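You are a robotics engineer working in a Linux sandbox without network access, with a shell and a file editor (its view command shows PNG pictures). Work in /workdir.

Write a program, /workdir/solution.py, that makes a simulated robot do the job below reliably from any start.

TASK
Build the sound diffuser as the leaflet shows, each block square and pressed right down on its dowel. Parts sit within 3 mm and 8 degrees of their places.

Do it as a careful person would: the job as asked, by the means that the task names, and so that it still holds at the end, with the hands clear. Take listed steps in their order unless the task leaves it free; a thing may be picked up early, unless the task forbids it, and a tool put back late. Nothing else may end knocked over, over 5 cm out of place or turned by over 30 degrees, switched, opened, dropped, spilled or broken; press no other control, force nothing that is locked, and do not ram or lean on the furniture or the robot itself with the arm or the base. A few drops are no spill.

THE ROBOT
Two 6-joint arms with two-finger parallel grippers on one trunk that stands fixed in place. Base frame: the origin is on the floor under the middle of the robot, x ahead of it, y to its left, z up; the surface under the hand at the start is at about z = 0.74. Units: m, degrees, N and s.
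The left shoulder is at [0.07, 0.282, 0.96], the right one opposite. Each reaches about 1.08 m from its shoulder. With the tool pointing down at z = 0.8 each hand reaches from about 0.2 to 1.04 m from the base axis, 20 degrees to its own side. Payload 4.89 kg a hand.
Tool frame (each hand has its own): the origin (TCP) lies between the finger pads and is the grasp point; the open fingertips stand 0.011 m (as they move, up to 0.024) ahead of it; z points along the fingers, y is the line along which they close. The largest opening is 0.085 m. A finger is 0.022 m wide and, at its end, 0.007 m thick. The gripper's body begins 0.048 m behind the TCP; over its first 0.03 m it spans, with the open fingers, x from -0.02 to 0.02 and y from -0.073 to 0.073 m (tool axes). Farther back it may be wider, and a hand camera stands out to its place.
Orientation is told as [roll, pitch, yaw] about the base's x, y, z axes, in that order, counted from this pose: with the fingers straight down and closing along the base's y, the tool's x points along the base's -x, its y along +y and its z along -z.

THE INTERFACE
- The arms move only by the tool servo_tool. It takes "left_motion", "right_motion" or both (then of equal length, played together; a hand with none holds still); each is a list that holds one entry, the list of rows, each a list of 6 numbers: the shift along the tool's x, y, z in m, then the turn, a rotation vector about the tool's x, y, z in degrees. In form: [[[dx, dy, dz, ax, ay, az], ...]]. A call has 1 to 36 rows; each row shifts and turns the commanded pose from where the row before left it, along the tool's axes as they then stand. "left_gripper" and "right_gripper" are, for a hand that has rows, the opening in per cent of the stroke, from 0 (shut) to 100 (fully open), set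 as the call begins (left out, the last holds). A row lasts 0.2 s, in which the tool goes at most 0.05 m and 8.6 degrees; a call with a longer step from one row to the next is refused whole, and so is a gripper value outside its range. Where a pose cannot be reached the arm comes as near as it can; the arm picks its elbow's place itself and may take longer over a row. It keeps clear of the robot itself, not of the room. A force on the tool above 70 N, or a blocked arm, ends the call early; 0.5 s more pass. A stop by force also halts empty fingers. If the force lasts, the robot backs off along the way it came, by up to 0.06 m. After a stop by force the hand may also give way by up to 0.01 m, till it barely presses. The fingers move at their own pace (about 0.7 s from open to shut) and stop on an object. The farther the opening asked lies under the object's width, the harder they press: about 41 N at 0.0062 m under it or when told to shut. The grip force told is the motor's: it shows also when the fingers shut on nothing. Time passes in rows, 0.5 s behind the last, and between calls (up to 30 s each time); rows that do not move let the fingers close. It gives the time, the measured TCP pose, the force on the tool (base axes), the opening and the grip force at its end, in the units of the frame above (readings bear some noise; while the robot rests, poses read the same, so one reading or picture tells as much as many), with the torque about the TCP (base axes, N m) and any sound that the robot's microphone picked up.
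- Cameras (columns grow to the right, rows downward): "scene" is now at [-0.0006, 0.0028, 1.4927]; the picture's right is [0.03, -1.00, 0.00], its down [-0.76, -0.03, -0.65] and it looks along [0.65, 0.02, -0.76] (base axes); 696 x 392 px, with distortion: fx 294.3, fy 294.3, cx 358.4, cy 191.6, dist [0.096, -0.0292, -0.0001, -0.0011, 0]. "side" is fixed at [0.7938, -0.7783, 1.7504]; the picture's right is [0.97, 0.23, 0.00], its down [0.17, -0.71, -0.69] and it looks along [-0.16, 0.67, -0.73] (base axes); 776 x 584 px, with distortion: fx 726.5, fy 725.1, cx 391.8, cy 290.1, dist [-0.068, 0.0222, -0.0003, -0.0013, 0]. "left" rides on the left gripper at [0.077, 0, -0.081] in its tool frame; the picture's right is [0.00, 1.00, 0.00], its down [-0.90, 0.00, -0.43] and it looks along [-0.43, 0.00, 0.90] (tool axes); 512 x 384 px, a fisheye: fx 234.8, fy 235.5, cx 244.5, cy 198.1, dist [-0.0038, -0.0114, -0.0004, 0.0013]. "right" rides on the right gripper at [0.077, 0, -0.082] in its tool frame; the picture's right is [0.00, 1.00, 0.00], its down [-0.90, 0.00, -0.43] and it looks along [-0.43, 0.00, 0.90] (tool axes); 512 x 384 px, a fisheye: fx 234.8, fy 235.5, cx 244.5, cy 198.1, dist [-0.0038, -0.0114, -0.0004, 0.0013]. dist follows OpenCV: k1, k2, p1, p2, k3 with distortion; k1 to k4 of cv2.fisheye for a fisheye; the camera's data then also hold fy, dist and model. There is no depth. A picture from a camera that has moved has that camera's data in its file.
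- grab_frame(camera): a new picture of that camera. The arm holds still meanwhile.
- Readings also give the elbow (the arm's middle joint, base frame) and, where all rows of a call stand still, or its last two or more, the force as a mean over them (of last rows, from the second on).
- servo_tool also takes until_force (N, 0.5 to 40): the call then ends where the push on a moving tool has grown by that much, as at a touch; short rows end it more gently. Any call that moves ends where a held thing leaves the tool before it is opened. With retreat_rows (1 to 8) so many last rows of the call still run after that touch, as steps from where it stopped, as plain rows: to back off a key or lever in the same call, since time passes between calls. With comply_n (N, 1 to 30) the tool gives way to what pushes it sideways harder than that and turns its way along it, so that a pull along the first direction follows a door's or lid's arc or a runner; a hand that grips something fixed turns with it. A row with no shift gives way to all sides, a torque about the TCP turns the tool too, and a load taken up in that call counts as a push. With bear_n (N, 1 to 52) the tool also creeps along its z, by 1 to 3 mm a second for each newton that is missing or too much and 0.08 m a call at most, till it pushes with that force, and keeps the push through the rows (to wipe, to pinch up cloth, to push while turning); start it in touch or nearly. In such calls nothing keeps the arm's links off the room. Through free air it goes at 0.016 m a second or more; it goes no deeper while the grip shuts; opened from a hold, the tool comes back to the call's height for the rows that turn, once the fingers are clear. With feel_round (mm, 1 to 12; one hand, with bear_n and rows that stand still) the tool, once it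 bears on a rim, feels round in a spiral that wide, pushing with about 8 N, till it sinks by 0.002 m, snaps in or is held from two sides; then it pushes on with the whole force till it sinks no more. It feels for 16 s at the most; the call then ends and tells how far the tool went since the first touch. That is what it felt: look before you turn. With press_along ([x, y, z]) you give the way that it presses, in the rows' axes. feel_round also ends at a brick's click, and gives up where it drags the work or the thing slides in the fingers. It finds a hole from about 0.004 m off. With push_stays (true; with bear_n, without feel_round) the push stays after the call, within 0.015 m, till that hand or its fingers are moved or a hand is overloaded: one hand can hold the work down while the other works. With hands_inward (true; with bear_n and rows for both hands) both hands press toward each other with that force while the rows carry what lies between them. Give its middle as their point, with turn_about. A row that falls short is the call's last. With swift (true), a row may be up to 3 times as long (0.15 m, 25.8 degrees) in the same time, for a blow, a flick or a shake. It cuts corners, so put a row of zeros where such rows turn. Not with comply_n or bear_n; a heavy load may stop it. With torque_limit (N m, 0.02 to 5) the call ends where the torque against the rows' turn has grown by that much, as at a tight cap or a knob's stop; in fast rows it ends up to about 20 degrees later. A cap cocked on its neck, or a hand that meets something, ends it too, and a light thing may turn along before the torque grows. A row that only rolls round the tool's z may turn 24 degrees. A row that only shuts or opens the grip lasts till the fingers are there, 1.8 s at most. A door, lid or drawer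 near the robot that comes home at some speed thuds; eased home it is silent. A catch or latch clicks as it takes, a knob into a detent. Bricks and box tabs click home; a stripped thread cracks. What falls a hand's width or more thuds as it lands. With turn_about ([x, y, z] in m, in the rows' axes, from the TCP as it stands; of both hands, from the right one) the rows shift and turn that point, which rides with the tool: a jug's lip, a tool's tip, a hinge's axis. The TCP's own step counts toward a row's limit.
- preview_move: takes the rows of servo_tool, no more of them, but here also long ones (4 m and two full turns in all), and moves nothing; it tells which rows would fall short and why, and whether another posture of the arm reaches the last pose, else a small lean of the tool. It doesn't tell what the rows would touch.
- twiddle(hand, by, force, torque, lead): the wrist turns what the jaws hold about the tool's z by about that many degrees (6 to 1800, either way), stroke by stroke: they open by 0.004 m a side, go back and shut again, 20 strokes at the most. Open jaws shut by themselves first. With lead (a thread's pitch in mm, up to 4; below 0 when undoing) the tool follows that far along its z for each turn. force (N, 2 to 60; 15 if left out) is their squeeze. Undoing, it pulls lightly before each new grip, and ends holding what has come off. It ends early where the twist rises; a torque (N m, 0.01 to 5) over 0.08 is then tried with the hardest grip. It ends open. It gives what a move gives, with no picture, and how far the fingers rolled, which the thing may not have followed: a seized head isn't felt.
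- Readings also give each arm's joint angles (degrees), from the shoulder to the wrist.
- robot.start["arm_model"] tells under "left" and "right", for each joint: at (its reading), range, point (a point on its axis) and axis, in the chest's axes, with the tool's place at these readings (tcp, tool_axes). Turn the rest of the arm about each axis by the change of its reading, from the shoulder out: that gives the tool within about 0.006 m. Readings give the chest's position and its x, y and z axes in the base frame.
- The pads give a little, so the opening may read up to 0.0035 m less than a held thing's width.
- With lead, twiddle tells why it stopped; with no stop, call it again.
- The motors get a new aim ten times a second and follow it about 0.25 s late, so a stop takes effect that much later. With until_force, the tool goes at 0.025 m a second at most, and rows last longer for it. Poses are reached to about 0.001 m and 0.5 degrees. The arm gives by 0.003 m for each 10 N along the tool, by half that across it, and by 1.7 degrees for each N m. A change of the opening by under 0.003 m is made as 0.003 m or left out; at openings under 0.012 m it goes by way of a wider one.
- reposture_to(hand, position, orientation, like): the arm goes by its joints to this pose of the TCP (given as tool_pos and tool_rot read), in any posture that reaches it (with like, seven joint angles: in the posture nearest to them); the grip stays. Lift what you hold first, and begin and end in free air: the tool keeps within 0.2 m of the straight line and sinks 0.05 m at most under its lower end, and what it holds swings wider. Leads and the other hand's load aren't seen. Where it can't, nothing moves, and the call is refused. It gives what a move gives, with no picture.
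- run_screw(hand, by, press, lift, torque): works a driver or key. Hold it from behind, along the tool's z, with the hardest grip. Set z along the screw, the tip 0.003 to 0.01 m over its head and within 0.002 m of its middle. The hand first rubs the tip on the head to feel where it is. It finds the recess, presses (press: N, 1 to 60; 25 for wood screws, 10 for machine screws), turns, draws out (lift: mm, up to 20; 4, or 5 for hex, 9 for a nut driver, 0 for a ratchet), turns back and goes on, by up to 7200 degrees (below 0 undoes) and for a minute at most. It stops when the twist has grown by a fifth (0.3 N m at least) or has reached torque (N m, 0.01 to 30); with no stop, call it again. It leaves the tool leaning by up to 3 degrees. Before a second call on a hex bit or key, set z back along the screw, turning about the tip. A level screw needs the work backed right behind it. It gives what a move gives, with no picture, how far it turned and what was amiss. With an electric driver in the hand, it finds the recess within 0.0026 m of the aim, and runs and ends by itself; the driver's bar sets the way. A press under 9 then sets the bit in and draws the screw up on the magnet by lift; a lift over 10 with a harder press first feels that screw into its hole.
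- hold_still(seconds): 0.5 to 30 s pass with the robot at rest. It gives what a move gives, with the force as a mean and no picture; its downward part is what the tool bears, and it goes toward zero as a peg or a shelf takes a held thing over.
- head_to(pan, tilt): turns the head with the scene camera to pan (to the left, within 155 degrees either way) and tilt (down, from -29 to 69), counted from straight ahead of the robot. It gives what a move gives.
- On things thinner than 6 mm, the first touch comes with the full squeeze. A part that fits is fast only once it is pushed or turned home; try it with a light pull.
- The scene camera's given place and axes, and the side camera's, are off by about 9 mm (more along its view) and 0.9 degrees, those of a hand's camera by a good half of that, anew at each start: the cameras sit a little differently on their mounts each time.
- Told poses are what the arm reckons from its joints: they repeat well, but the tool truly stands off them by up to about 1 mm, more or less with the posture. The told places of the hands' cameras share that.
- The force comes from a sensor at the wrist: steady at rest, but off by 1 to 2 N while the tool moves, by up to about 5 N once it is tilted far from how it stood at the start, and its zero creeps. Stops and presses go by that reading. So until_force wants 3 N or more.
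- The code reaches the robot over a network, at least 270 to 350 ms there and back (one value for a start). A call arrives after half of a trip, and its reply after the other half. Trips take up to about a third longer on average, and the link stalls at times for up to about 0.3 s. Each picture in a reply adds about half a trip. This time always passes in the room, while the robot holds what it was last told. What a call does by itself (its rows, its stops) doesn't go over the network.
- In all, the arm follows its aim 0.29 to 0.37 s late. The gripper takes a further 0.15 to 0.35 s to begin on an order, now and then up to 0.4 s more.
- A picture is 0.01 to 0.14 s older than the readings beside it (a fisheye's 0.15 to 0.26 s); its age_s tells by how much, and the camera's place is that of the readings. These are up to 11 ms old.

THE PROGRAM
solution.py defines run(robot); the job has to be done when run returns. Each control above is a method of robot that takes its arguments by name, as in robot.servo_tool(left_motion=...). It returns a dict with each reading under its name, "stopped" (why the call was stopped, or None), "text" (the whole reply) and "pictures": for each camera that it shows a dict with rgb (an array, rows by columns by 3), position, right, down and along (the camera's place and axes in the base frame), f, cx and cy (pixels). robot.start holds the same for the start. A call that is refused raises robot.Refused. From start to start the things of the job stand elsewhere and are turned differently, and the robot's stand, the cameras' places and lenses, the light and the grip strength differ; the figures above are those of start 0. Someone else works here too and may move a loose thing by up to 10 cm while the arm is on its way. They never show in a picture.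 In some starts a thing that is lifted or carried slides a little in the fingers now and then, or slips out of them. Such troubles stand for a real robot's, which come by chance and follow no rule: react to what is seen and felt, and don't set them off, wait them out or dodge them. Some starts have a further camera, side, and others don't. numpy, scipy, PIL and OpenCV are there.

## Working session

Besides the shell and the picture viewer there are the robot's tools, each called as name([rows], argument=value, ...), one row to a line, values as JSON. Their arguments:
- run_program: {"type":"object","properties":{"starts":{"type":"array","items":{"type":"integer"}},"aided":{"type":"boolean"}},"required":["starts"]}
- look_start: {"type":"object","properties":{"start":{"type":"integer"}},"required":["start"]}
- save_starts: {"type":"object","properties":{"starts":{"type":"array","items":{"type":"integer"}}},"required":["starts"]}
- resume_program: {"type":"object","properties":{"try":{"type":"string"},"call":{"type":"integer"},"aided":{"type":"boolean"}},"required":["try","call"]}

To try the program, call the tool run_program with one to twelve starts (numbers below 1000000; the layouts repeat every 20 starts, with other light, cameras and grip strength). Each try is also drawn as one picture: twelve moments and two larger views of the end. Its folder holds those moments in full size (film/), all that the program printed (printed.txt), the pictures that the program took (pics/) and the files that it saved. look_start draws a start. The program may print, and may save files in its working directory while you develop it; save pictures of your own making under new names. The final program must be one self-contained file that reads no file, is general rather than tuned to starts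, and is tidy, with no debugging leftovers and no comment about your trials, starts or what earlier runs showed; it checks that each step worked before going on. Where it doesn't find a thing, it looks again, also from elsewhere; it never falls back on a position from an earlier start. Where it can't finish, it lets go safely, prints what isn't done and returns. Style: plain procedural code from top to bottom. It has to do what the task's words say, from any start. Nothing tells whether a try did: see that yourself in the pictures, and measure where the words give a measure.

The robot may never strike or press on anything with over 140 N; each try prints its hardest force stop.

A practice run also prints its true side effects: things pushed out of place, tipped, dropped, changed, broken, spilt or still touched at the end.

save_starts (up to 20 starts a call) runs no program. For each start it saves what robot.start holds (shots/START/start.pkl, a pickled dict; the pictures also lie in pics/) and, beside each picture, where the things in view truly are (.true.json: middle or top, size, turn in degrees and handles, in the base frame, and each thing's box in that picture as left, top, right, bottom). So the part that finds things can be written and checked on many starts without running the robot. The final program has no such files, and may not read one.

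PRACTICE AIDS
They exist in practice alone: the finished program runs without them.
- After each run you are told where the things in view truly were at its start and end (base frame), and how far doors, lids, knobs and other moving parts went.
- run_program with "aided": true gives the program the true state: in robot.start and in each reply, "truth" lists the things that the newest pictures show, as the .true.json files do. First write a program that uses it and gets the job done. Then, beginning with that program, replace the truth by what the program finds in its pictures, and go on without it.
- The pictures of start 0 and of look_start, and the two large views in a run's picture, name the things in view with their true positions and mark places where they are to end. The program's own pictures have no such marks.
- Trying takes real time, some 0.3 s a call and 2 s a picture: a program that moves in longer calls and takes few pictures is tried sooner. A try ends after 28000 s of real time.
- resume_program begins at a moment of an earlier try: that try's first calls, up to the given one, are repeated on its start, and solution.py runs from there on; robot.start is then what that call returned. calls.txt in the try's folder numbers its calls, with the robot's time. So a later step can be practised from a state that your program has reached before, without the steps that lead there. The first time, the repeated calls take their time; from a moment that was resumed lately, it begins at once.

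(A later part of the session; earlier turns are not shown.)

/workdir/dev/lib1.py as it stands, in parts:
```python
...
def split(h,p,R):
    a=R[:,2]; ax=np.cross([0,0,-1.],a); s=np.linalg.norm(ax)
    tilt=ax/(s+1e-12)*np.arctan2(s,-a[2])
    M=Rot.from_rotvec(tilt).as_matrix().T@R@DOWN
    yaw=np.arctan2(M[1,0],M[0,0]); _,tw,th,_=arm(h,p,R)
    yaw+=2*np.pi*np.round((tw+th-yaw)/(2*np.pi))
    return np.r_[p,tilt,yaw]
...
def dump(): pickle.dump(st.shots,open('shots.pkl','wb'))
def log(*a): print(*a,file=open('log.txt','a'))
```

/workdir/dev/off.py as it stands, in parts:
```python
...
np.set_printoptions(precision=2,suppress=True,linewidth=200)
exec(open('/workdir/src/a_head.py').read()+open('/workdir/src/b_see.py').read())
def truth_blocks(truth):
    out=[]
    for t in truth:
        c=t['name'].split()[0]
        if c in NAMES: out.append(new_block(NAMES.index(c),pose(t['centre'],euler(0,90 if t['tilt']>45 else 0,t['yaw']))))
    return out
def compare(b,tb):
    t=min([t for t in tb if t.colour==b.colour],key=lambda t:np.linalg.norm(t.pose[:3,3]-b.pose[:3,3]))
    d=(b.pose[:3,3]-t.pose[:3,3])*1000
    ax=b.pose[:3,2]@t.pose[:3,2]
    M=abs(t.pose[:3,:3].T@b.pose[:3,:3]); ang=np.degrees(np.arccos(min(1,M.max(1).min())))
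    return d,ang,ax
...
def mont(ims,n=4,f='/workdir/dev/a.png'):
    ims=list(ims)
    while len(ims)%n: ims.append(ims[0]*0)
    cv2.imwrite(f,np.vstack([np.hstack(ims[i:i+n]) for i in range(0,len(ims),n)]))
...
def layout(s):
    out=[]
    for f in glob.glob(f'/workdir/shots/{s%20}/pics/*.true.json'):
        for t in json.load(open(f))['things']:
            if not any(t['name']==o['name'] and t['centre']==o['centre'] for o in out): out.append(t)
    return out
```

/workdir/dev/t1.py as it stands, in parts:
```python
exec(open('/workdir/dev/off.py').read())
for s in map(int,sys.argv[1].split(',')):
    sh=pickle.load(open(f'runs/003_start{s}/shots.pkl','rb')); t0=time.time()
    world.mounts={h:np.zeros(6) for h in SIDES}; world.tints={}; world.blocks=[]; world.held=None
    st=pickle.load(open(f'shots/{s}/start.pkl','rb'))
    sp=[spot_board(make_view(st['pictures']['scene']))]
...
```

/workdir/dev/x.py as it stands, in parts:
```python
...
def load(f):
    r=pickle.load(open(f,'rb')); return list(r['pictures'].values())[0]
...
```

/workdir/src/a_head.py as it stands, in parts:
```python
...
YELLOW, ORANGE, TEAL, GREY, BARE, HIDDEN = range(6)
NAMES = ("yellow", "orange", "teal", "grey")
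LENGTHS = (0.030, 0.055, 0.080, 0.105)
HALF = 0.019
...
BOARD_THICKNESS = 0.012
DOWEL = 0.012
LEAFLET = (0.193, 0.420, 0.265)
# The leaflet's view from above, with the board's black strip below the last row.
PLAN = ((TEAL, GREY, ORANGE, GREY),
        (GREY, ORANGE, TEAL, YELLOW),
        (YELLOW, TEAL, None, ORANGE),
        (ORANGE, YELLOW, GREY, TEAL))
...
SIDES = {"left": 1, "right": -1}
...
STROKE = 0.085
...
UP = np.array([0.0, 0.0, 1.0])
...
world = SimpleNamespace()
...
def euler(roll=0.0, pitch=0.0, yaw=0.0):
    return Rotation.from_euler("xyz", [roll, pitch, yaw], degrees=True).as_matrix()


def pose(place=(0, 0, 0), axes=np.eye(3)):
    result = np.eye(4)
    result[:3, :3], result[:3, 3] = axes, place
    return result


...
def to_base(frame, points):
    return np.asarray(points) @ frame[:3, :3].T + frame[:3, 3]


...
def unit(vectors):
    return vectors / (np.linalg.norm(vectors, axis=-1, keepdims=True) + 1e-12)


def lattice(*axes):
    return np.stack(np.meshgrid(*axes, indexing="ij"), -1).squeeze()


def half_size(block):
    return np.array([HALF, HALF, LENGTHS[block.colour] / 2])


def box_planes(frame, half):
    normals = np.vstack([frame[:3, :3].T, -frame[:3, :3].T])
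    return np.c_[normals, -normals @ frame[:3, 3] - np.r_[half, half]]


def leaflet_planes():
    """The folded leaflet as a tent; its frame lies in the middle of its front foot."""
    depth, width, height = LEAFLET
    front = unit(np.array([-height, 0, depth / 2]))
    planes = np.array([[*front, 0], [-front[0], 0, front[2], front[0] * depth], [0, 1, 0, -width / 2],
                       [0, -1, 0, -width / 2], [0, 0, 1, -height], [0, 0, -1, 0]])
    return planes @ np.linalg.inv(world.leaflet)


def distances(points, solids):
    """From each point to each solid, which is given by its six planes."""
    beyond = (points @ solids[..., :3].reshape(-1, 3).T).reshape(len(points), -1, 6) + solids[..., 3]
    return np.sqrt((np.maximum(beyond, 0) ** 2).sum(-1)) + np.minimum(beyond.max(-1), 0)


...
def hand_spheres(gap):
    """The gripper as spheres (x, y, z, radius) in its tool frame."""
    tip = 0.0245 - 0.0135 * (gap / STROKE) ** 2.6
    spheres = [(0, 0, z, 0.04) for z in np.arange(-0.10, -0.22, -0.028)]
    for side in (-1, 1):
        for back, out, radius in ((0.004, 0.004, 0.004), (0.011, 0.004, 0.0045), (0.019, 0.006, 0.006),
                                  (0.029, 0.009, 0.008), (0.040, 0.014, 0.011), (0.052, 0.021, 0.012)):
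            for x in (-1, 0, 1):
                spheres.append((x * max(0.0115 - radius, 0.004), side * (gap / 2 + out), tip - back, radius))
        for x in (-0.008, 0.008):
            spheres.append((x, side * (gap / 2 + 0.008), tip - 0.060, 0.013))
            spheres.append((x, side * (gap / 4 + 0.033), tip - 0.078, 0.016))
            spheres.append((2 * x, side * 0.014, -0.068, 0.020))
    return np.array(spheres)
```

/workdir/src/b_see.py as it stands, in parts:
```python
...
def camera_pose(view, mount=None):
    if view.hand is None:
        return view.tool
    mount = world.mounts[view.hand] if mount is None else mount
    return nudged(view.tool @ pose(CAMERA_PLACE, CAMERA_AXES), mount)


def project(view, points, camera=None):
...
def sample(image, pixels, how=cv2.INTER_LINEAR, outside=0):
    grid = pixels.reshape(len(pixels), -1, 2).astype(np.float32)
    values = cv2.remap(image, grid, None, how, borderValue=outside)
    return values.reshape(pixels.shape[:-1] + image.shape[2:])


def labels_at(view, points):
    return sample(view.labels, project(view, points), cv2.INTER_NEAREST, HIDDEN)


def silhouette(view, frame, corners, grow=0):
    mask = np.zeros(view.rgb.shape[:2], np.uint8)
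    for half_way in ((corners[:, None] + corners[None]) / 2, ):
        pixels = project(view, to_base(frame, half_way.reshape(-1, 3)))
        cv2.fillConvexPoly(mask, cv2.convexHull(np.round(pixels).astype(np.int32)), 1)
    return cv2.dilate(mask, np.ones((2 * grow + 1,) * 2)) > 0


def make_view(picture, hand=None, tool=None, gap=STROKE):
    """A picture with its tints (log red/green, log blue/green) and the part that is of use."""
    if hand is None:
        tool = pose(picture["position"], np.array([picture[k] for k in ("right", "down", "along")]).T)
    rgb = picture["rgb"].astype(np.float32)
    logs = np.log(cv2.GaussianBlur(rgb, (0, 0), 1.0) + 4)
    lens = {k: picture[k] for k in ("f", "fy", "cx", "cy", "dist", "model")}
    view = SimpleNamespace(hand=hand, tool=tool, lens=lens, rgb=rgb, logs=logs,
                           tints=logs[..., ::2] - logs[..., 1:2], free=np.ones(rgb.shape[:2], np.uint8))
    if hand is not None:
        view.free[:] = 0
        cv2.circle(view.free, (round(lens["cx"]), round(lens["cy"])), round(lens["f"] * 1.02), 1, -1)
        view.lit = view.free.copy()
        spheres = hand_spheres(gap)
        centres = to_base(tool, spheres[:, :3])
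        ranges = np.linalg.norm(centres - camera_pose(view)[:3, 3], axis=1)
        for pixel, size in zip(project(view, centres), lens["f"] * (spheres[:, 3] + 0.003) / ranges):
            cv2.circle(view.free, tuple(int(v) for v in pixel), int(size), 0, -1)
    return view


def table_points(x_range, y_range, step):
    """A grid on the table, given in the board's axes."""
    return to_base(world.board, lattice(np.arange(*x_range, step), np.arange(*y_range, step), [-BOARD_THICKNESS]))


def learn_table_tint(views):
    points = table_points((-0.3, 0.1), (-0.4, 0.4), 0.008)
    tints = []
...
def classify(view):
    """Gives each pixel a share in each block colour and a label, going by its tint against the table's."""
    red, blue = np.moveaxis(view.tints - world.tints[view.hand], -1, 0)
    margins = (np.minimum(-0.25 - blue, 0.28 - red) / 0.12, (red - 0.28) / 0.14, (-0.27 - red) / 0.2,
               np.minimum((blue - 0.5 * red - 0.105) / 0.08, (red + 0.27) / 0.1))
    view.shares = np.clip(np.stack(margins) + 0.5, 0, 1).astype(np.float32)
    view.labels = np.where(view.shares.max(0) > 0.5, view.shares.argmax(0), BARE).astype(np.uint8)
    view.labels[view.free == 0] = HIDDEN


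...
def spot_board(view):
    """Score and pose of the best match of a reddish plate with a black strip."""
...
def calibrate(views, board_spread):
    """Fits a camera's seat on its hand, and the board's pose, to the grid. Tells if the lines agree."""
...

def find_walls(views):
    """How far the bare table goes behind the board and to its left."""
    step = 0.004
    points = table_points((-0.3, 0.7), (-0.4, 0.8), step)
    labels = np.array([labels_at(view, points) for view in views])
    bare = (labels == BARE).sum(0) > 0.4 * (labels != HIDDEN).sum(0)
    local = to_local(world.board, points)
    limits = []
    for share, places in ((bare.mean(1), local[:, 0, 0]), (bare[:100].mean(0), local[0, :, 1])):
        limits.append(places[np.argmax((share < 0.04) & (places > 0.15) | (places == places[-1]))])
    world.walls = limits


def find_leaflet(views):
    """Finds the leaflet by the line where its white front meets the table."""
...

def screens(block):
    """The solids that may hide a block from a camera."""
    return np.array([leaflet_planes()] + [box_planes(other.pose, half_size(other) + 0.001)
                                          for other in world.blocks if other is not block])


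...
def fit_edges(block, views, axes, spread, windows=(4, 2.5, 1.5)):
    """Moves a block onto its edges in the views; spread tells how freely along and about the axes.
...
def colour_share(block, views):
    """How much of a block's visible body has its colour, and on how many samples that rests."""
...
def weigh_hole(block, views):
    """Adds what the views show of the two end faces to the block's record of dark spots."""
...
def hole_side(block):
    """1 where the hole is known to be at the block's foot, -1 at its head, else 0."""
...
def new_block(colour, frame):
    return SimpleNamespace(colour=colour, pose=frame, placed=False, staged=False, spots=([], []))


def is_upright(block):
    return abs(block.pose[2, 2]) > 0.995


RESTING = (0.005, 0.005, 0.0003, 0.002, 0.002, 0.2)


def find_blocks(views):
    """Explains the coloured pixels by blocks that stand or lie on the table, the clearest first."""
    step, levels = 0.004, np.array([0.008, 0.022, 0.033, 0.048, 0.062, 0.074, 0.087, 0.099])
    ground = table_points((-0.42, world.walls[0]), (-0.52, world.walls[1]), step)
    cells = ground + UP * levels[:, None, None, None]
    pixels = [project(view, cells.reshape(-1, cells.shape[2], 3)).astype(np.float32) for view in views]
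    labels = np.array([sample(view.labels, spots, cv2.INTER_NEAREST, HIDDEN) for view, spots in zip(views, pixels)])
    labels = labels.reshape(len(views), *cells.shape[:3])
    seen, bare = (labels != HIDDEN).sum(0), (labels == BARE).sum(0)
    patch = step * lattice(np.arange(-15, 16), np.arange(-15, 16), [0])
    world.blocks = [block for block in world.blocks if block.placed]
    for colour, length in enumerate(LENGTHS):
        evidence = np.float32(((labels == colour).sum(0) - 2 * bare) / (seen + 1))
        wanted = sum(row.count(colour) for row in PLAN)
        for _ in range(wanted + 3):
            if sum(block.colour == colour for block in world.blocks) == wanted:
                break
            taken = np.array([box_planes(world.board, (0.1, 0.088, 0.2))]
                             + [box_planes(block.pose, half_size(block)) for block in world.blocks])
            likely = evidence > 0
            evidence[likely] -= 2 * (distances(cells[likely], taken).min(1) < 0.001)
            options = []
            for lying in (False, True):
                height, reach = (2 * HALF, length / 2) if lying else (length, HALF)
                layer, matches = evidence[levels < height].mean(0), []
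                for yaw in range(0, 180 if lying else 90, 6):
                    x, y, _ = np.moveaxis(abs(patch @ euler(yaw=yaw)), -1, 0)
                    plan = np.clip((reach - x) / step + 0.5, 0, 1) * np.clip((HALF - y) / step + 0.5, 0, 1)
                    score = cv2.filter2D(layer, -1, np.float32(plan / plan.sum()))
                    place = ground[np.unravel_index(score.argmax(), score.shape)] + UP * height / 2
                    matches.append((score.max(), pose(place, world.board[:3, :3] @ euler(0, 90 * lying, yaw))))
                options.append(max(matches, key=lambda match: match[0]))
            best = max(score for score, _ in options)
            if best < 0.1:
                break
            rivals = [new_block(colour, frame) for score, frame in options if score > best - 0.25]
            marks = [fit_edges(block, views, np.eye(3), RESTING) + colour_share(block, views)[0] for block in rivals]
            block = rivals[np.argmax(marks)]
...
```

View /workdir/dev/a.png

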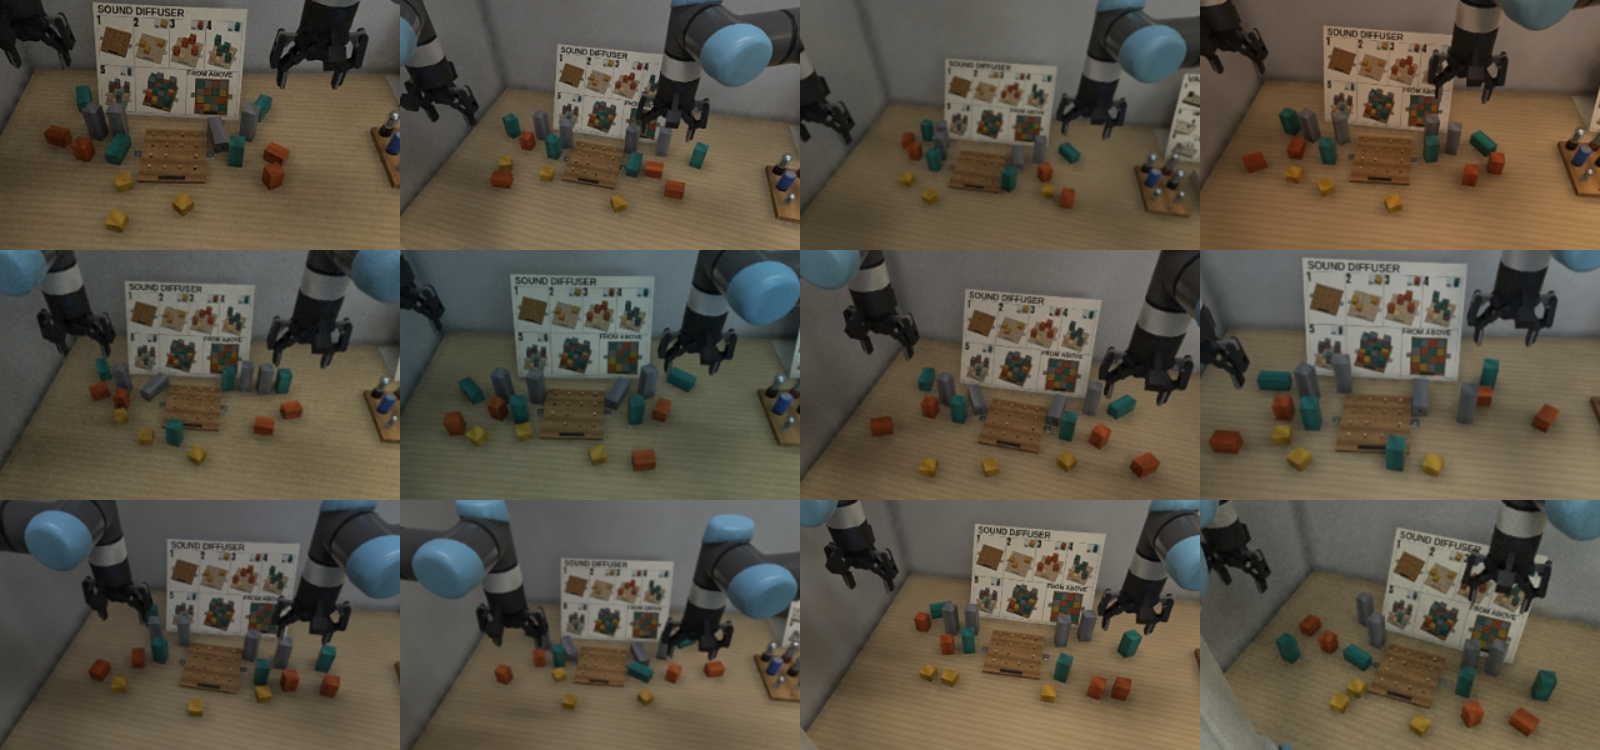

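```bash
cd /workdir; python dev/t1.py 7 all | cut -c1-260
```

```text
7 1.0938404 True True board [667.07  89.87 751.99] [array([ 3.16,  0.09,  5.99,  7.94,  4.03, -3.76]), array([ 4.46,  4.9 ,  4.45, -6.82,  1.31,  0.97])] walls [54. 50.]
  leaflet True [917.71  35.28] 1.1655844789811785 0
  times 5.479541778564453 0.714930534362793 9.198466539382935 14
    yellow [-0.14 -0.83 -0.23] 0.5 ax 1.0 True 0 [0.89 1.86 1.54 0.87] 
    yellow [-0.51 -0.18 -0.07] 0.2 ax 1.0 True 0 [0.88 1.89 1.47 0.88] 
    yellow [-0.37 -0.35 -0.6 ] 0.1 ax 1.0 True 0 [0.85 1.82 1.38 0.81] 
    orange [-1.42 -0.21  0.3 ] 0.3 ax 1.0 True 0 [0.86 1.91 1.82 0.91] 
    orange [ 0.45 -1.31 -0.2 ] 0.3 ax -1.0 False -1 [0.86 1.38 1.82 0.83] [[], [[2.75, 2.79, 4.12, 3.06], [0.48, 0.52, 0.75, 0.54]]]
    orange [-0.21 -0.51 -0.31] 0.4 ax 1.0 False 0 [0.47 1.09 1.21 0.89] [[], [[2.72], [-0.1]]]
    teal [-0.56 -0.68  0.06] 0.9 ax 1.0 True 0 [0.9  1.81 1.52 0.84] 
    teal [ 0.44  0.45 -0.28] 0.2 ax 1.0 True 0 [0.84 1.81 1.53 0.85] 
    teal [-1.3  -0.64  0.43] 0.1 ax -1.0 False 0 [0.74 1.23 1.53 0.91] [[[2.69, 2.59, 3.59, 3.26, 2.99], [-0.09, -0.11, -0.09, -0.09, -0.11]], []]
    teal [ 0.42 -0.1  -0.4 ] 0.4 ax 1.0 False 0 [0.6  1.29 0.93] [[], []]
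    grey [0.09 0.07 0.4 ] 0.3 ax -1.0 False -1 [0.9  1.74 1.86 0.88] [[], [[2.53, 3.43, 3.84, 2.76, 3.16], [0.06, 0.46, 0.55, 0.49, 0.36]]]
    grey [-0.53  0.19  0.25] 0.2 ax 1.0 True 0 [0.89 1.74 0.77] 
    grey [-1.26  0.33  0.42] 0.4 ax 1.0 True 0 [0.88 1.77 0.79] 
    grey [0.19 0.18 0.06] 0.6 ax 1.0 True 0 [0.86 1.81 0.86] 
```

View /workdir/dev/a.png

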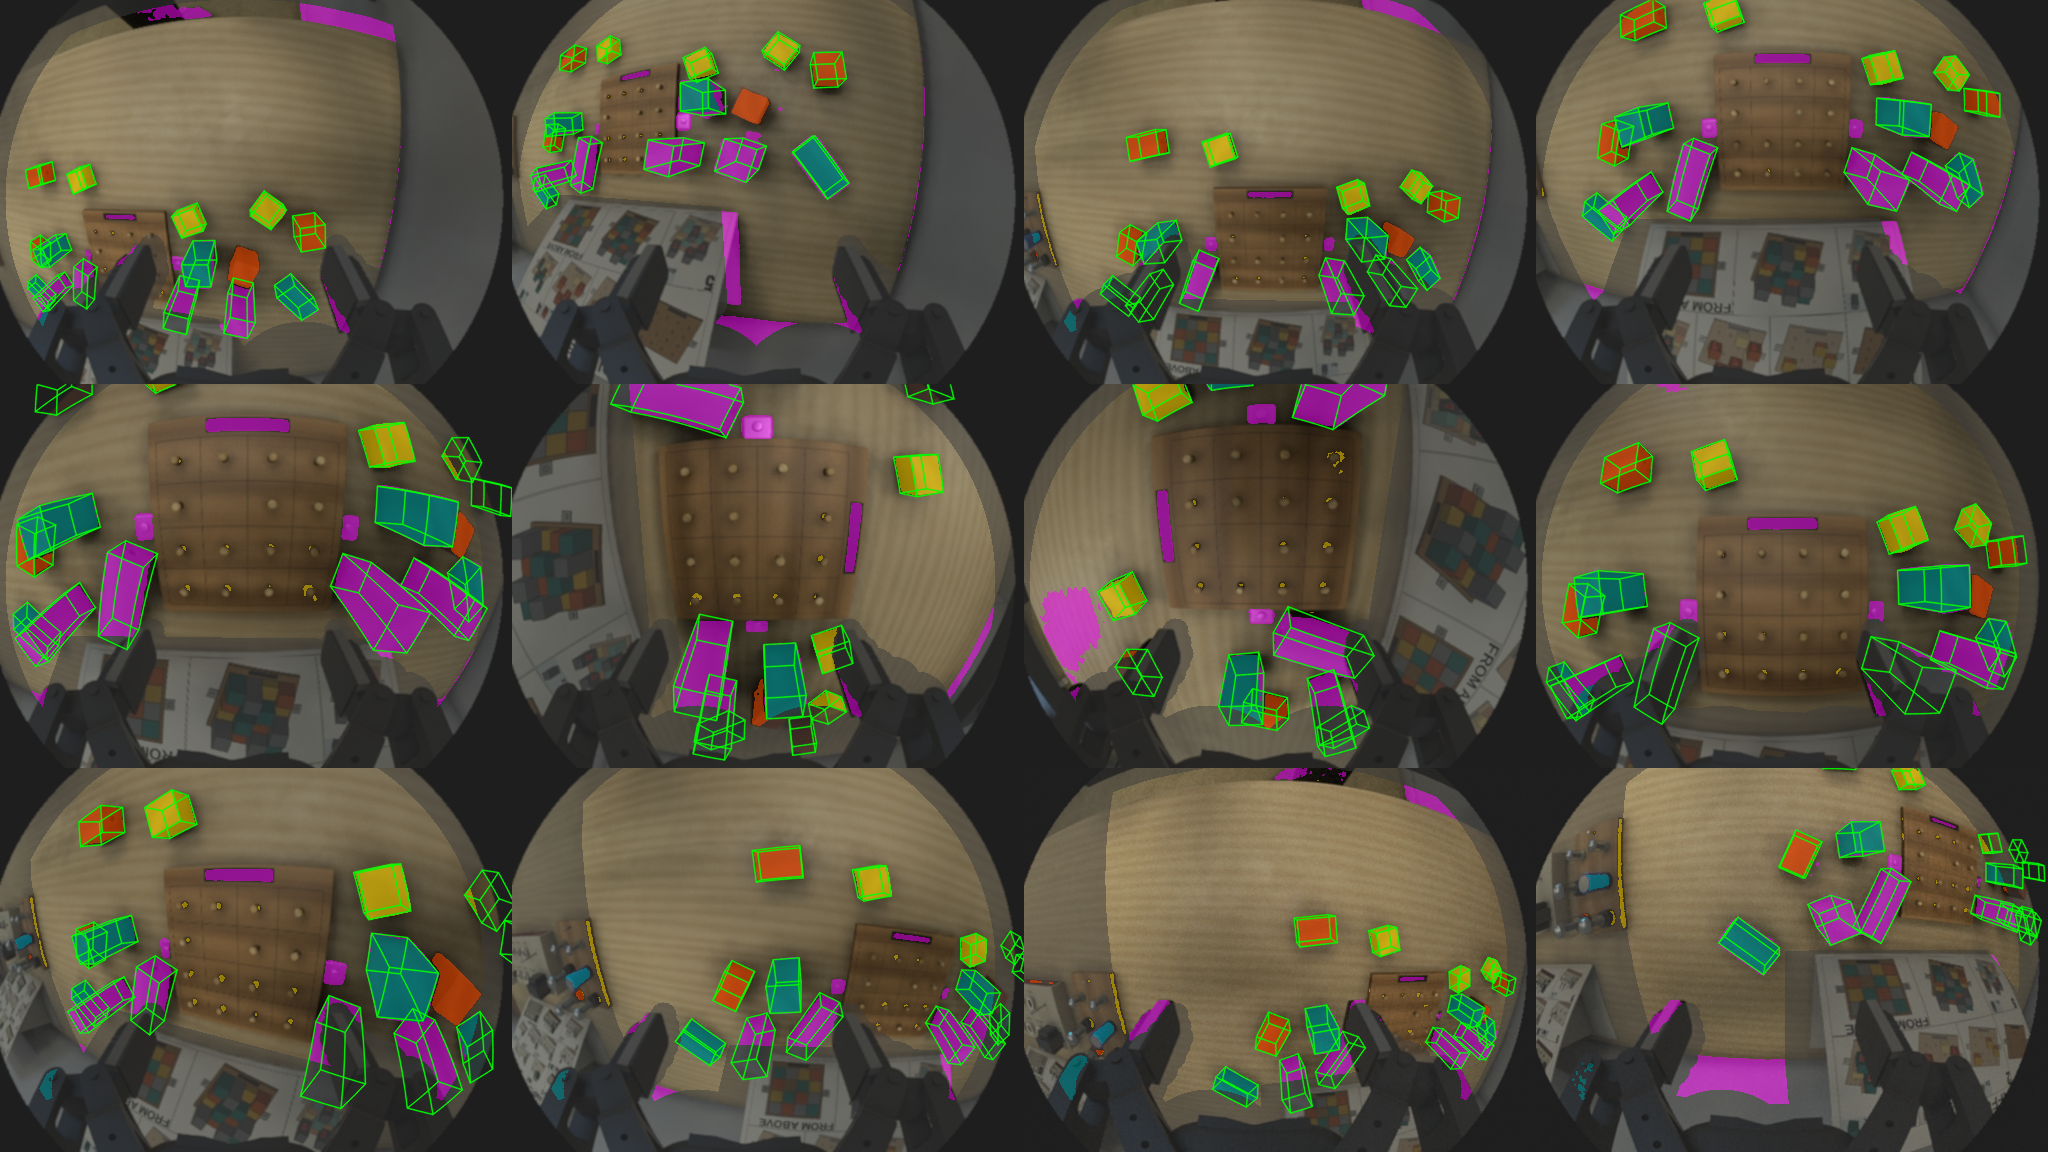

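```bash
cd /workdir; cat > dev/t2.py <<'EOF'
exec(open('/workdir/dev/off.py').read())
ims=[];ims2=[]
for s in (0,3,8,12,7,15):
    sh=pickle.load(open(f'runs/003_start{s}/shots.pkl','rb')); t0=time.time()
    world.mounts={h:np.zeros(6) for h in SIDES}; world.tints={}; world.blocks=[]; world.held=None
    st=pickle.load(open(f'shots/{s}/start.pkl','rb'))
    world.board=spot_board(make_view(st['pictures']['scene']))[1]
    V=[]
    for d in sh[:-1]:
        v=make_view(d,d['cam'],pose(*d['tool']),d['gap']); v.name=d['name']; V.append(v)
    ok=calibrate([v for v in V if v.hand=='left' and v.name[0]=='c'],[.02,.02,.002,1e-5,1e-5,.1])
    ok2=calibrate([v for v in V if v.hand=='right' and v.name[0]=='c'],[1e-5]*6)
    print(s,ok,ok2,world.board[:3,3]*1000,[world.mounts[h]*1000 for h in SIDES])
    pickle.dump((world.board,world.mounts),open(f'dev/cal{s}.pkl','wb'))
    for h in SIDES: learn_table_tint([v for v in V if v.hand==h])
    for v in V: classify(v)
    find_leaflet(V)
    P=table_points((-0.45,0.6),(-0.6,0.65),0.003)
    a=np.ma.median(np.ma.array([np.ma.array(sample(v.tints-world.tints[v.hand],project(v,P))[...,1],mask=labels_at(v,P)==HIDDEN) for v in V]),axis=0).filled(0)
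    ims.append(cv2.applyColorMap(np.uint8(np.clip(a*400+128,0,255)),cv2.COLORMAP_JET)[::-1,::-1])
    up=unit(np.array([LEAFLET[0]/2,0,LEAFLET[2]]))
    g=lattice(np.arange(0.31,-0.04,-.001),np.arange(0.26,-0.26,-.00125),[0]); P=to_base(world.leaflet,g[...,:1]*up+g[...,1:2]*[0,1,0])
    a=np.ma.median(np.ma.array([np.ma.array(sample(v.rgb,project(v,P)),mask=np.repeat((labels_at(v,P)==HIDDEN)[...,None],3,-1)) for v in V]),axis=0).filled(0)
    ims2.append(cv2.resize(np.uint8(a[...,::-1]),ims[0].shape[1::-1]))
mont(ims[:3]+ims2[:3]+ims[3:]+ims2[3:],3)
EOF
python dev/t2.py
```

```text
0 True True [667.04  90.14 752.12] [array([ 5.32,  1.3 ,  1.94, -4.7 ,  2.69,  3.09]), array([ -1.61,   4.47, -10.33,   7.44,  -9.42,  -6.36])]
3 True True [767.08 189.56 752.05] [array([ 1.  ,  3.64, -1.26, -5.38, -1.59,  6.55]), array([ -7.8 ,   2.61, -11.94,  -7.92,   4.89,   1.95])]
8 True True [666.72  89.88 752.36] [array([ 0.57, -2.22,  2.32, -0.44, -3.89,  3.17]), array([-0.76, -0.42,  0.29, -5.41, -1.89, -8.26])]
12 True True [617.16 139.9  752.33] [array([-2.24, -4.93,  2.88, -0.61, -4.18, -0.22]), array([-2.12,  3.67, -8.2 , -8.63,  4.52, -3.73])]
7 True True [667.07  89.87 751.99] [array([ 3.16,  0.09,  5.99,  7.94,  4.03, -3.76]), array([ 4.46,  4.9 ,  4.45, -6.82,  1.31,  0.97])]
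15 True True [766.43  90.23 750.93] [array([-4.28,  3.22, 13.04, -2.83,  7.29,  4.16]), array([ 0.34, -0.21, 12.62,  3.38,  5.68, -3.22])]
```

View /workdir/dev/a.png

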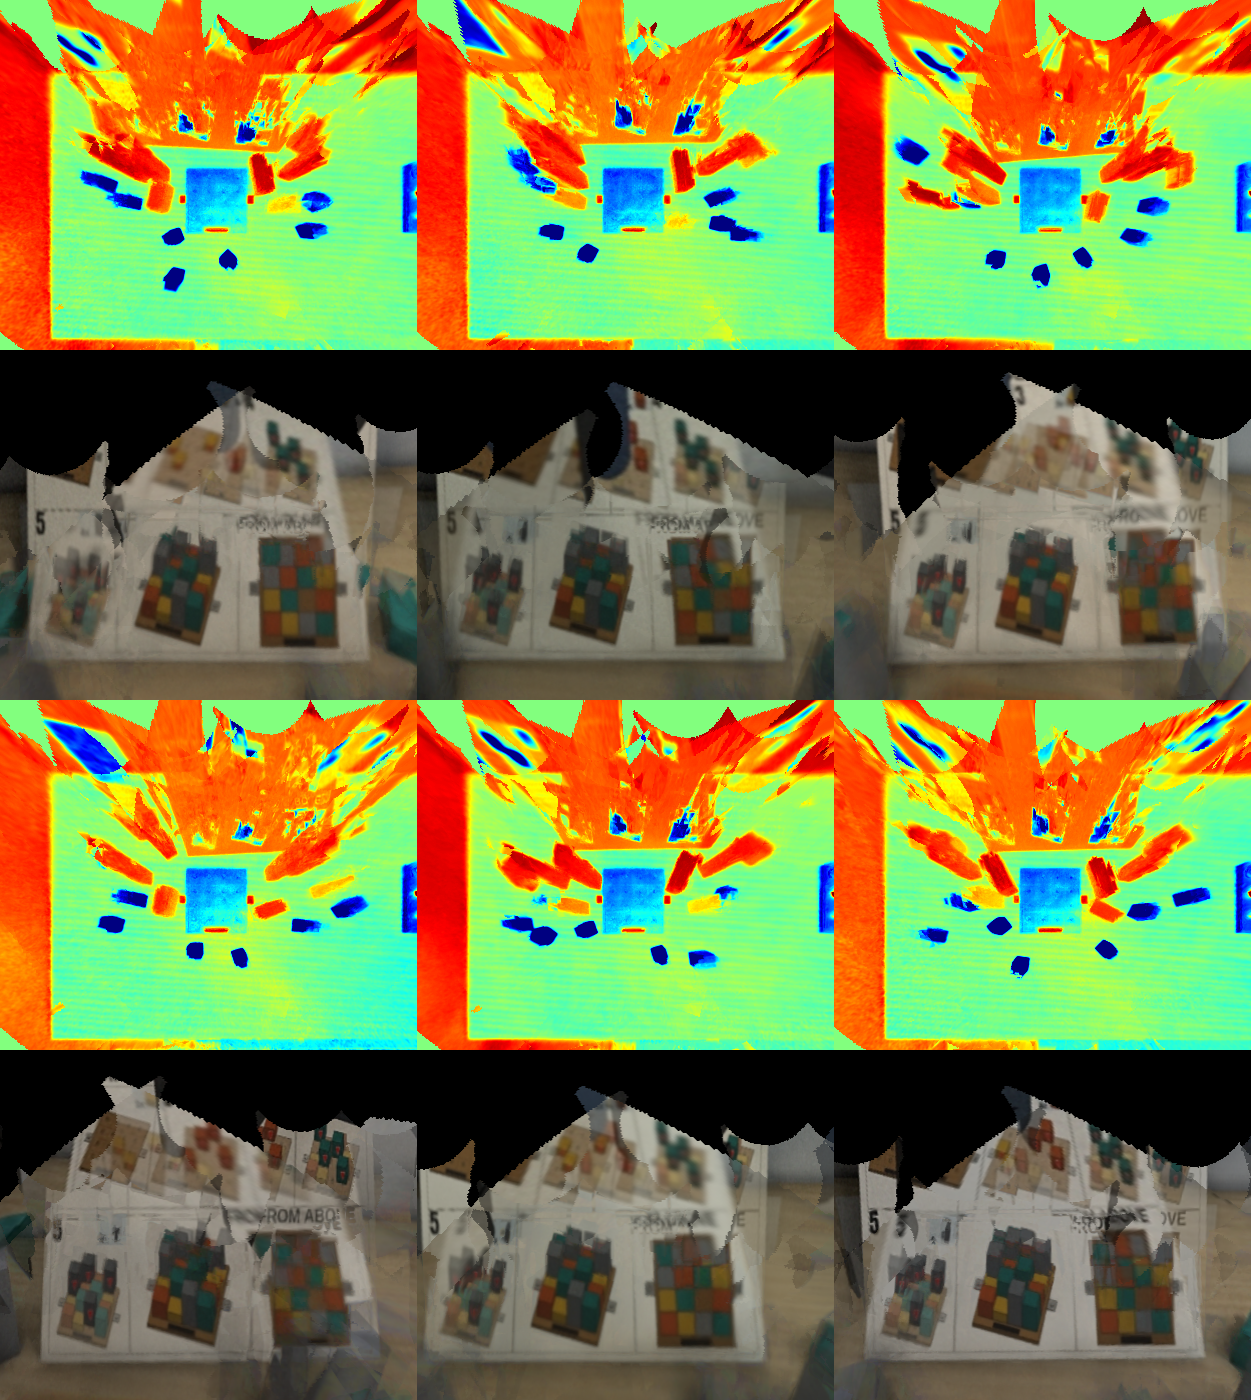

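```bash
cd /workdir; cat >> dev/off.py <<'EOF'
def load003(s):
    sh=pickle.load(open(f'runs/003_start{s}/shots.pkl','rb'))
    world.board,world.mounts=pickle.load(open(f'dev/cal{s}.pkl','rb')); world.tints={}; world.blocks=[]; world.held=None
    V=[]
    for d in sh[:-1]:
        v=make_view(d,d['cam'],pose(*d['tool']),d['gap']); v.name=d['name']; V.append(v)
    for h in SIDES: learn_table_tint([v for v in V if v.hand==h])
    for v in V: classify(v)
    return V
EOF
cat > dev/t2.py <<'EOF'
exec(open('/workdir/dev/off.py').read())
ims=[]
for s in (0,7):
  V=load003(s); find_leaflet(V)
  for top in (0.12,0.135,0.15):
    up=unit(np.array([top,0,LEAFLET[2]]))
    g=lattice(np.arange(0.32,-0.02,-.001),np.arange(0.26,-0.26,-.001),[0]); P=to_base(world.leaflet,g[...,:1]*up+g[...,1:2]*[0,1,0])
    a=np.ma.median(np.ma.array([np.ma.array(sample(v.rgb,project(v,P)),mask=np.repeat((labels_at(v,P)==HIDDEN)[...,None],3,-1)) for v in V]),axis=0).filled(0)
    ims.append(np.uint8(a[...,::-1]))
mont(ims,3)
EOF
python dev/t2.py
```

```text
(no output)
```

View /workdir/dev/a.png

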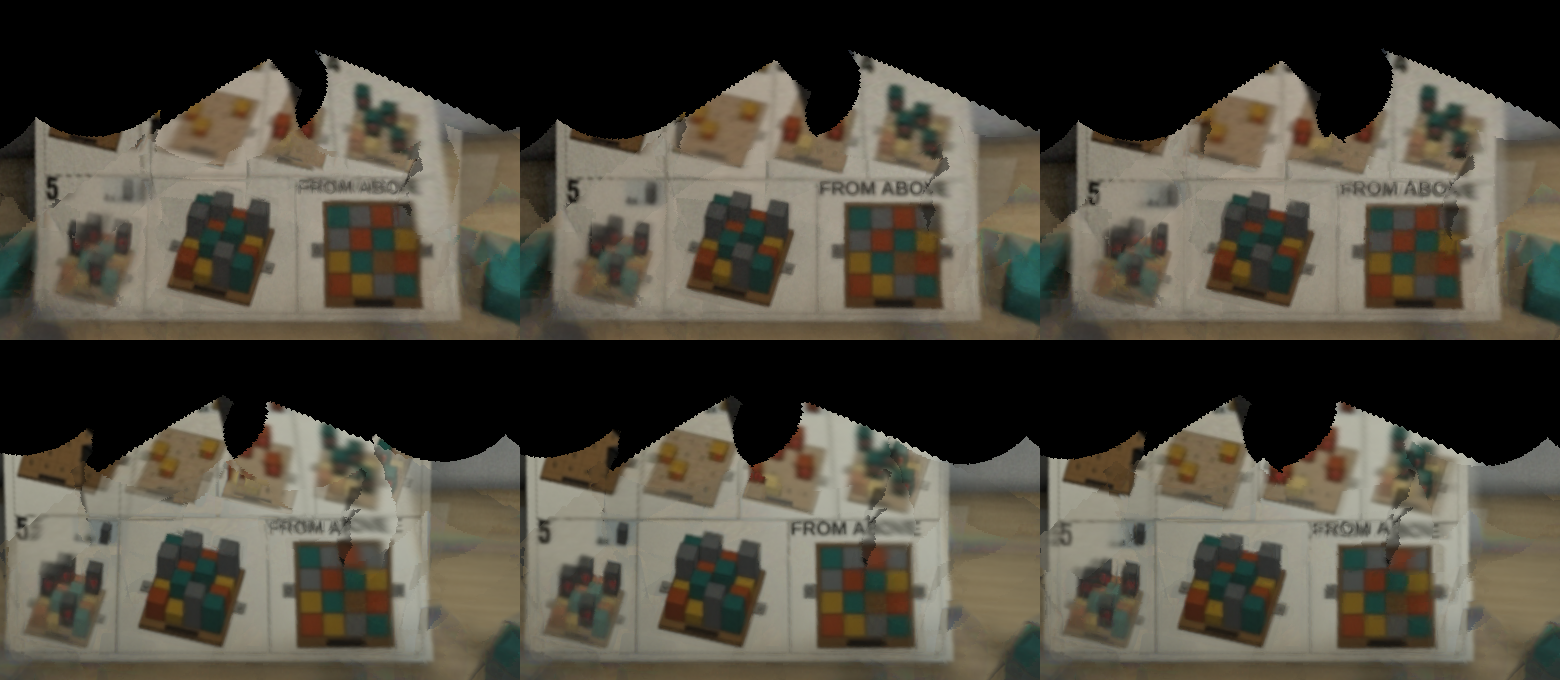

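```bash
cd /workdir; python - <<'EOF'
import re
a=open('src/a_head.py').read()
a=a.replace("LEAFLET = (0.193, 0.420, 0.265)\n","LEAFLET_WIDTH = 0.420\nLEAFLET_DEPTH = 0.193\nLEAFLET_TOP = np.array([0.135, 0.0, 0.265])\n")
i=a.index('def leaflet_planes'); j=a.index('def distances')
a=a[:i]+'''def leaflet_planes():
    """The leaflet and its prop as a wedge; its frame lies in the middle of its front foot."""
    planes = np.array([[*unit(np.cross(LEAFLET_TOP, [0, 1, 0])), 0], [1, 0, 0, -LEAFLET_DEPTH],
                       [0, 1, 0, -LEAFLET_WIDTH / 2], [0, -1, 0, -LEAFLET_WIDTH / 2],
                       [0, 0, 1, -LEAFLET_TOP[2]], [0, 0, -1, 0]])
    return planes @ np.linalg.inv(world.leaflet)


'''+a[j:]
a=a.replace("np.arange(-0.10, -0.22, -0.028)","np.arange(-0.105, -0.22, -0.028)")
open('src/a_head.py','w').write(a)
b=open('src/b_see.py').read()
i=b.index('def silhouette'); j=b.index('def table_points')
b=b[:i]+'''def make_view(picture, hand=None, tool=None, gap=STROKE):
    """A picture with its tints: the logs of red and of blue over green."""
    if hand is None:
        tool = pose(picture["position"], np.array([picture[k] for k in ("right", "down", "along")]).T)
    rgb = picture["rgb"].astype(np.float32)
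    logs = np.log(cv2.GaussianBlur(rgb, (0, 0), 1.0) + 4)
    lens = {k: picture[k] for k in ("f", "fy", "cx", "cy", "dist", "model")}
    view = SimpleNamespace(hand=hand, tool=tool, gap=gap, lens=lens, rgb=rgb, logs=logs,
                           tints=logs[..., ::2] - logs[..., 1:2])
    mask_hand(view)
    return view


def mask_hand(view):
    """Marks the pixels inside the lens's circle (lit), and those of them that the gripper leaves free."""
    rows, columns = np.indices(view.rgb.shape[:2])
    lens = view.lens
    view.lit = np.uint8((np.hypot(columns - lens["cx"], rows - lens["cy"]) < 1.05 * lens["f"]) | (view.hand is None))
    view.free = view.lit.copy()
    if view.hand is not None:
        spheres = hand_spheres(view.gap)
        centres = to_base(view.tool, spheres[:, :3])
        ranges = np.linalg.norm(centres - camera_pose(view)[:3, 3], axis=1)
        for pixel, size in zip(project(view, centres), lens["f"] * (spheres[:, 3] + 0.002) / ranges):
            cv2.circle(view.free, tuple(int(v) for v in pixel), int(size), 0, -1)


'''+b[j:]
b=b.replace('''    red, blue = np.moveaxis(view.tints - world.tints[view.hand], -1, 0)
''','''    mask_hand(view)
    red, blue = np.moveaxis(view.tints - world.tints[view.hand], -1, 0)
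''')
i=b.index('def find_walls'); j=b.index('def screens')
b=b[:i]+'''def mean_step(views, inner, outer, layer):
    """By how much a layer of the pictures rises from the inner points to the outer, over the last axis."""
    total = count = 0
    for view in views:
        pixels = [project(view, points) for points in (inner, outer)]
        low, high = (sample(layer(view), spots) for spots in pixels)
        seen = np.all([sample(view.labels, spots, cv2.INTER_NEAREST, HIDDEN) != HIDDEN for spots in pixels], axis=0)
        total, count = total + (np.clip(high - low, -0.2, 0.2) * seen).sum(-1), count + seen.sum(-1)
    return total / (count + 20)


def find_walls(views):
    """Where the wood gives way to the grey of a wall, behind the board and to its left."""
    for axis, points in enumerate((table_points((0.2, 0.7), (-0.5, 0.5), 0.004),
                                   table_points((-0.35, 0.3), (0.2, 0.7), 0.004).swapaxes(0, 1))):
        rise = mean_step(views, points[:-4], points[4:], lambda view: view.tints[..., 1])
        world.walls[axis] = 0.208 + 0.004 * rise.argmax() if rise.max() > 0.08 else 0.7


def find_leaflet(views):
    """Finds the leaflet by the line where its white front meets the table, then by its side edges."""
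    step = 0.003
    points = table_points((0.05, 0.45), (-0.6, 0.6), step)
    paper = mean_step(views, (points - [0.005, 0, 0])[..., None, :], (points + [0.005, 0, 0])[..., None, :],
                      lambda view: view.logs[..., 2] + view.tints[..., 1])
    paper = np.float32(paper / (paper.max() + 1e-9))
    patch = step * lattice(np.arange(-35, 36), np.arange(-72, 73), [0])
    matches = []
    for yaw in np.arange(-24, 24.1, 0.75):
        x, y, _ = np.moveaxis(patch @ euler(yaw=yaw), -1, 0)
        foot = (abs(x) < 0.005) & (abs(y) < LEAFLET_WIDTH / 2)
        score = cv2.filter2D(paper, -1, np.float32(foot / foot.sum()), borderType=cv2.BORDER_CONSTANT)
        place = points[np.unravel_index(score.argmax(), score.shape)]
        matches.append((score.max(), pose(place, world.board[:3, :3] @ euler(yaw=yaw))))
    score, frame = max(matches, key=lambda match: match[0])
    shifts = np.arange(-0.12, 0.12, 0.002)
    face = shifts[:, None, None] * [0, 1, 0] + np.linspace(0.02, 0.6, 40)[:, None] * LEAFLET_TOP
    edges = [to_base(frame, np.hstack([face + [0, width, 0], face - [0, width, 0]]))
             for width in (LEAFLET_WIDTH / 2 + 0.004, LEAFLET_WIDTH / 2 - 0.004)]
    rise = mean_step(views, *edges, lambda view: view.logs[..., 2] + view.tints[..., 1])
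    world.leaflet = frame @ pose((0, shifts[rise.argmax()], 0))
    world.dbg = (score, rise.max())
    return score > 0.3 and rise.max() > 0.05


def outline(view, frame, corners):
    """The pixels inside a flat polygon."""
    rim = np.vstack([np.linspace(a, b, 30) for a, b in zip(corners, np.roll(corners, -1, 0))])
    mask = np.zeros_like(view.labels)
    return cv2.fillPoly(mask, [np.round(project(view, to_base(frame, rim))).astype(np.int32)], 1)


def hide_leaflet(view):
    """Drops the labels on the leaflet, whose print has the blocks' colours."""
    side = np.array([0, LEAFLET_WIDTH / 2, 0])
    mask = sum(outline(view, world.leaflet, np.array([foot - side, foot + side, LEAFLET_TOP + side, LEAFLET_TOP - side]))
               for foot in (np.zeros(3), np.array([LEAFLET_DEPTH, 0, 0])))
    view.labels[cv2.dilate(mask, np.ones((9, 9))) > 0] = HIDDEN


def hide_walls(view):
    back, left = world.walls - 0.006
    corners = np.array([[x, y, -BOARD_THICKNESS] for x, y in ((-0.45, -0.55), (back, -0.55), (back, left), (-0.45, left))])
    view.labels[(outline(view, world.board, corners) == 0) & (view.labels >= GREY)] = HIDDEN


'''+b[j:]
i=b.index('RESTING =')
b=b[:i]+'''RESTING = (0.005, 0.005, 0.0003, 0.002, 0.002, 0.2)
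STEP = 0.004
LEVELS = np.array([0.008, 0.022, 0.033, 0.048, 0.062, 0.074, 0.087, 0.099])


def resting_matches(colour, evidence, ground):
    """The best place for a standing and for a lying block in a grid of evidence, with their scores."""
    patch = STEP * lattice(np.arange(-15, 16), np.arange(-15, 16), [0])
    best = []
    for lying, height, reach in ((0, LENGTHS[colour], HALF), (1, 2 * HALF, LENGTHS[colour] / 2)):
        layer, matches = evidence[LEVELS < height].mean(0), []
        for yaw in range(0, 90 + 90 * lying, 6):
            x, y, _ = np.moveaxis(abs(patch @ euler(yaw=yaw)), -1, 0)
            plan = np.clip((reach - x) / STEP + 0.5, 0, 1) * np.clip((HALF - y) / STEP + 0.5, 0, 1)
            score = cv2.filter2D(layer, -1, np.float32(plan / plan.sum()))
            place = ground[np.unravel_index(score.argmax(), score.shape)] + UP * height / 2
            matches.append((score.max(), pose(place, world.board[:3, :3] @ euler(0, 90 * lying, yaw))))
        best.append(max(matches, key=lambda match: match[0]))
    return best


def missing(colour):
    return sum(row.count(colour) for row in PLAN) - sum(block.colour == colour for block in world.blocks)


def find_blocks(views):
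    """Explains the coloured pixels by blocks that stand or lie on the table, the clearest first."""
    ground = table_points((-0.42, world.walls[0]), (-0.52, world.walls[1]), STEP)
    cells = ground + UP * LEVELS[:, None, None, None]
    labels = np.array([labels_at(view, cells.reshape(-1, cells.shape[2], 3)).reshape(cells.shape[:3]) for view in views])
    votes = [(labels == label).sum(0) for label in range(HIDDEN)]
    evidence = np.float32((np.array(votes[:BARE]) - 2 * votes[BARE]) / (sum(votes) + 1))
    likely = evidence.max(0) > 0

    def rule_out(frame, half):
        inside = likely.copy()
        inside[likely] = distances(cells[likely], box_planes(frame, half)[None])[:, 0] < 0.001
        evidence[:, inside] = -1

    rule_out(world.board, (0.1, 0.088, 0.02))
    world.blocks = [block for block in world.blocks if block.placed]
    for block in world.blocks:
        rule_out(block.pose, half_size(block))
    options = {colour: resting_matches(colour, evidence[colour], ground) for colour in range(4) if missing(colour)}
    while options:
        colour = max(options, key=lambda c: max(score for score, _ in options[c]))
        matches = options.pop(colour)
        best = max(score for score, _ in matches)
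        if best < 0.1:
            break
        block = new_block(colour, None)
        block.rivals = [frame for score, frame in matches if score > best - 0.25]
        block.best = best
        choose_pose(block, views)
        world.blocks.append(block)
        rule_out(block.pose, half_size(block))
        if missing(colour):
            options[colour] = resting_matches(colour, evidence[colour], ground)
    for block in [block for block in world.blocks if not block.placed]:
        block.fit = choose_pose(block, views)
        if block.fit < 1.2:
            world.blocks.remove(block)
        else:
            weigh_hole(block, views)


def choose_pose(block, views):
    """Fits each of a block's rival poses, takes the best and returns its mark, 2 at the most."""
    marks = []
    for index, block.pose in enumerate(block.rivals):
        marks.append(fit_edges(block, views, np.eye(3), RESTING) + colour_share(block, views)[0])
        block.rivals[index] = block.pose
    block.pose = block.rivals[np.argmax(marks)]
    block.marks = marks
    return max(marks)

'''
b=b.replace("return SimpleNamespace(colour=colour, pose=frame,","return SimpleNamespace(name=object(), colour=colour, pose=frame,")
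open('src/b_see.py','w').write(b)
EOF
cat > dev/t1.py <<'EOF'
exec(open('/workdir/dev/off.py').read())
for s in map(int,sys.argv[1].split(',')):
    V=load003(s); t1=time.time(); world.walls=np.array([.7,.7])
    okl=find_leaflet(V)
    for v in V: hide_leaflet(v)
    find_walls(V)
    for v in V: hide_walls(v)
    tr=layout(s); lf=([t for t in layout(s) if 'diffuser leaflet' in t['name']]+[dict(centre=[0,0,0],yaw=0)])[0]
    print(s,'walls',np.array(world.walls)*100,'leaflet',okl,np.array(world.dbg),(to_base(world.leaflet,[LEAFLET_DEPTH/2,0,0])-lf['centre'])[:2]*1000,'%.1f'%np.degrees(np.arctan2(world.leaflet[1,0],world.leaflet[0,0])),lf['yaw']+90)
    t2=time.time()
    find_blocks(V); tb=truth_blocks(tr)
    print('  times %.1f %.1f'%(t2-t1,time.time()-t2),len(world.blocks),'minfit %.2f'%min(b.fit for b in world.blocks))
    for b in world.blocks:
        d,ang,ax=compare(b,tb)
        if len(sys.argv)>2 or abs(d).max()>1.5 or ang>2 or abs(ax)<.9 or (hole_side(b)*ax<-.5):
            print('   ',NAMES[b.colour],d,'%.1f'%ang,'ax %.1f'%ax,is_upright(b),hole_side(b),np.array([b.best,*b.marks]))
EOF
python dev/t1.py 0,3,8,12,7,15
```

```text
0 walls [38. 50.] leaflet True [0.74 0.16] [1.78 0.67] -2.9 -3.0
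  times 0.5 6.6 15 minfit 1.74
3 walls [38. 50.] leaflet True [0.69 0.16] [1033.57  159.52] -0.0 90
  times 0.5 6.9 15 minfit 1.73
8 walls [38.  49.6] leaflet True [0.76 0.15] [2.44 1.35] 4.5 5.0
  times 0.5 6.2 15 minfit 1.57
    teal [-0.21 -0.18  0.23] 0.6 ax -0.0 False 0 [0.9  1.57]
12 walls [38.  49.6] leaflet True [0.68 0.17] [ 1.7  -0.12] 3.0 3.0
  times 0.5 6.7 15 minfit 1.79
7 walls [37.6 49.6] leaflet True [0.76 0.16] [915.61  75.59] 0.2 90
  times 0.5 6.5 15 minfit 1.68
15 walls [37.6 49.6] leaflet True [0.76 0.17] [1011.58   64.69] 1.7 90
  times 0.5 6.7 15 minfit 1.82
    teal [-0.14 -0.14 -0.9 ] 27.1 ax 0.9 False 0 [0.91 0.   1.83]
    yellow [-1.5   0.21 -1.63] 0.1 ax 1.0 True 0 [0.89 1.86 1.46]
    grey [-1.56  0.54 -0.78] 0.5 ax 1.0 True 0 [0.88 1.85 0.  ]
    yellow [-0.95 -0.39 -1.56] 0.2 ax 1.0 True 0 [0.88 1.85 1.49]
    orange [-1.55  0.44 -0.11] 0.4 ax 1.0 True 0 [0.84 1.84 0.  ]
    orange [ 1.46  0.59 -2.06] 0.1 ax 1.0 False 0 [0.82 1.46 1.84]
    teal [ 0.56  0.47 -2.4 ] 0.2 ax -1.0 False -1 [0.59 1.87]
    orange [-1.62  0.85 -0.65] 0.2 ax 1.0 True 0 [0.5  1.85 1.14]
```

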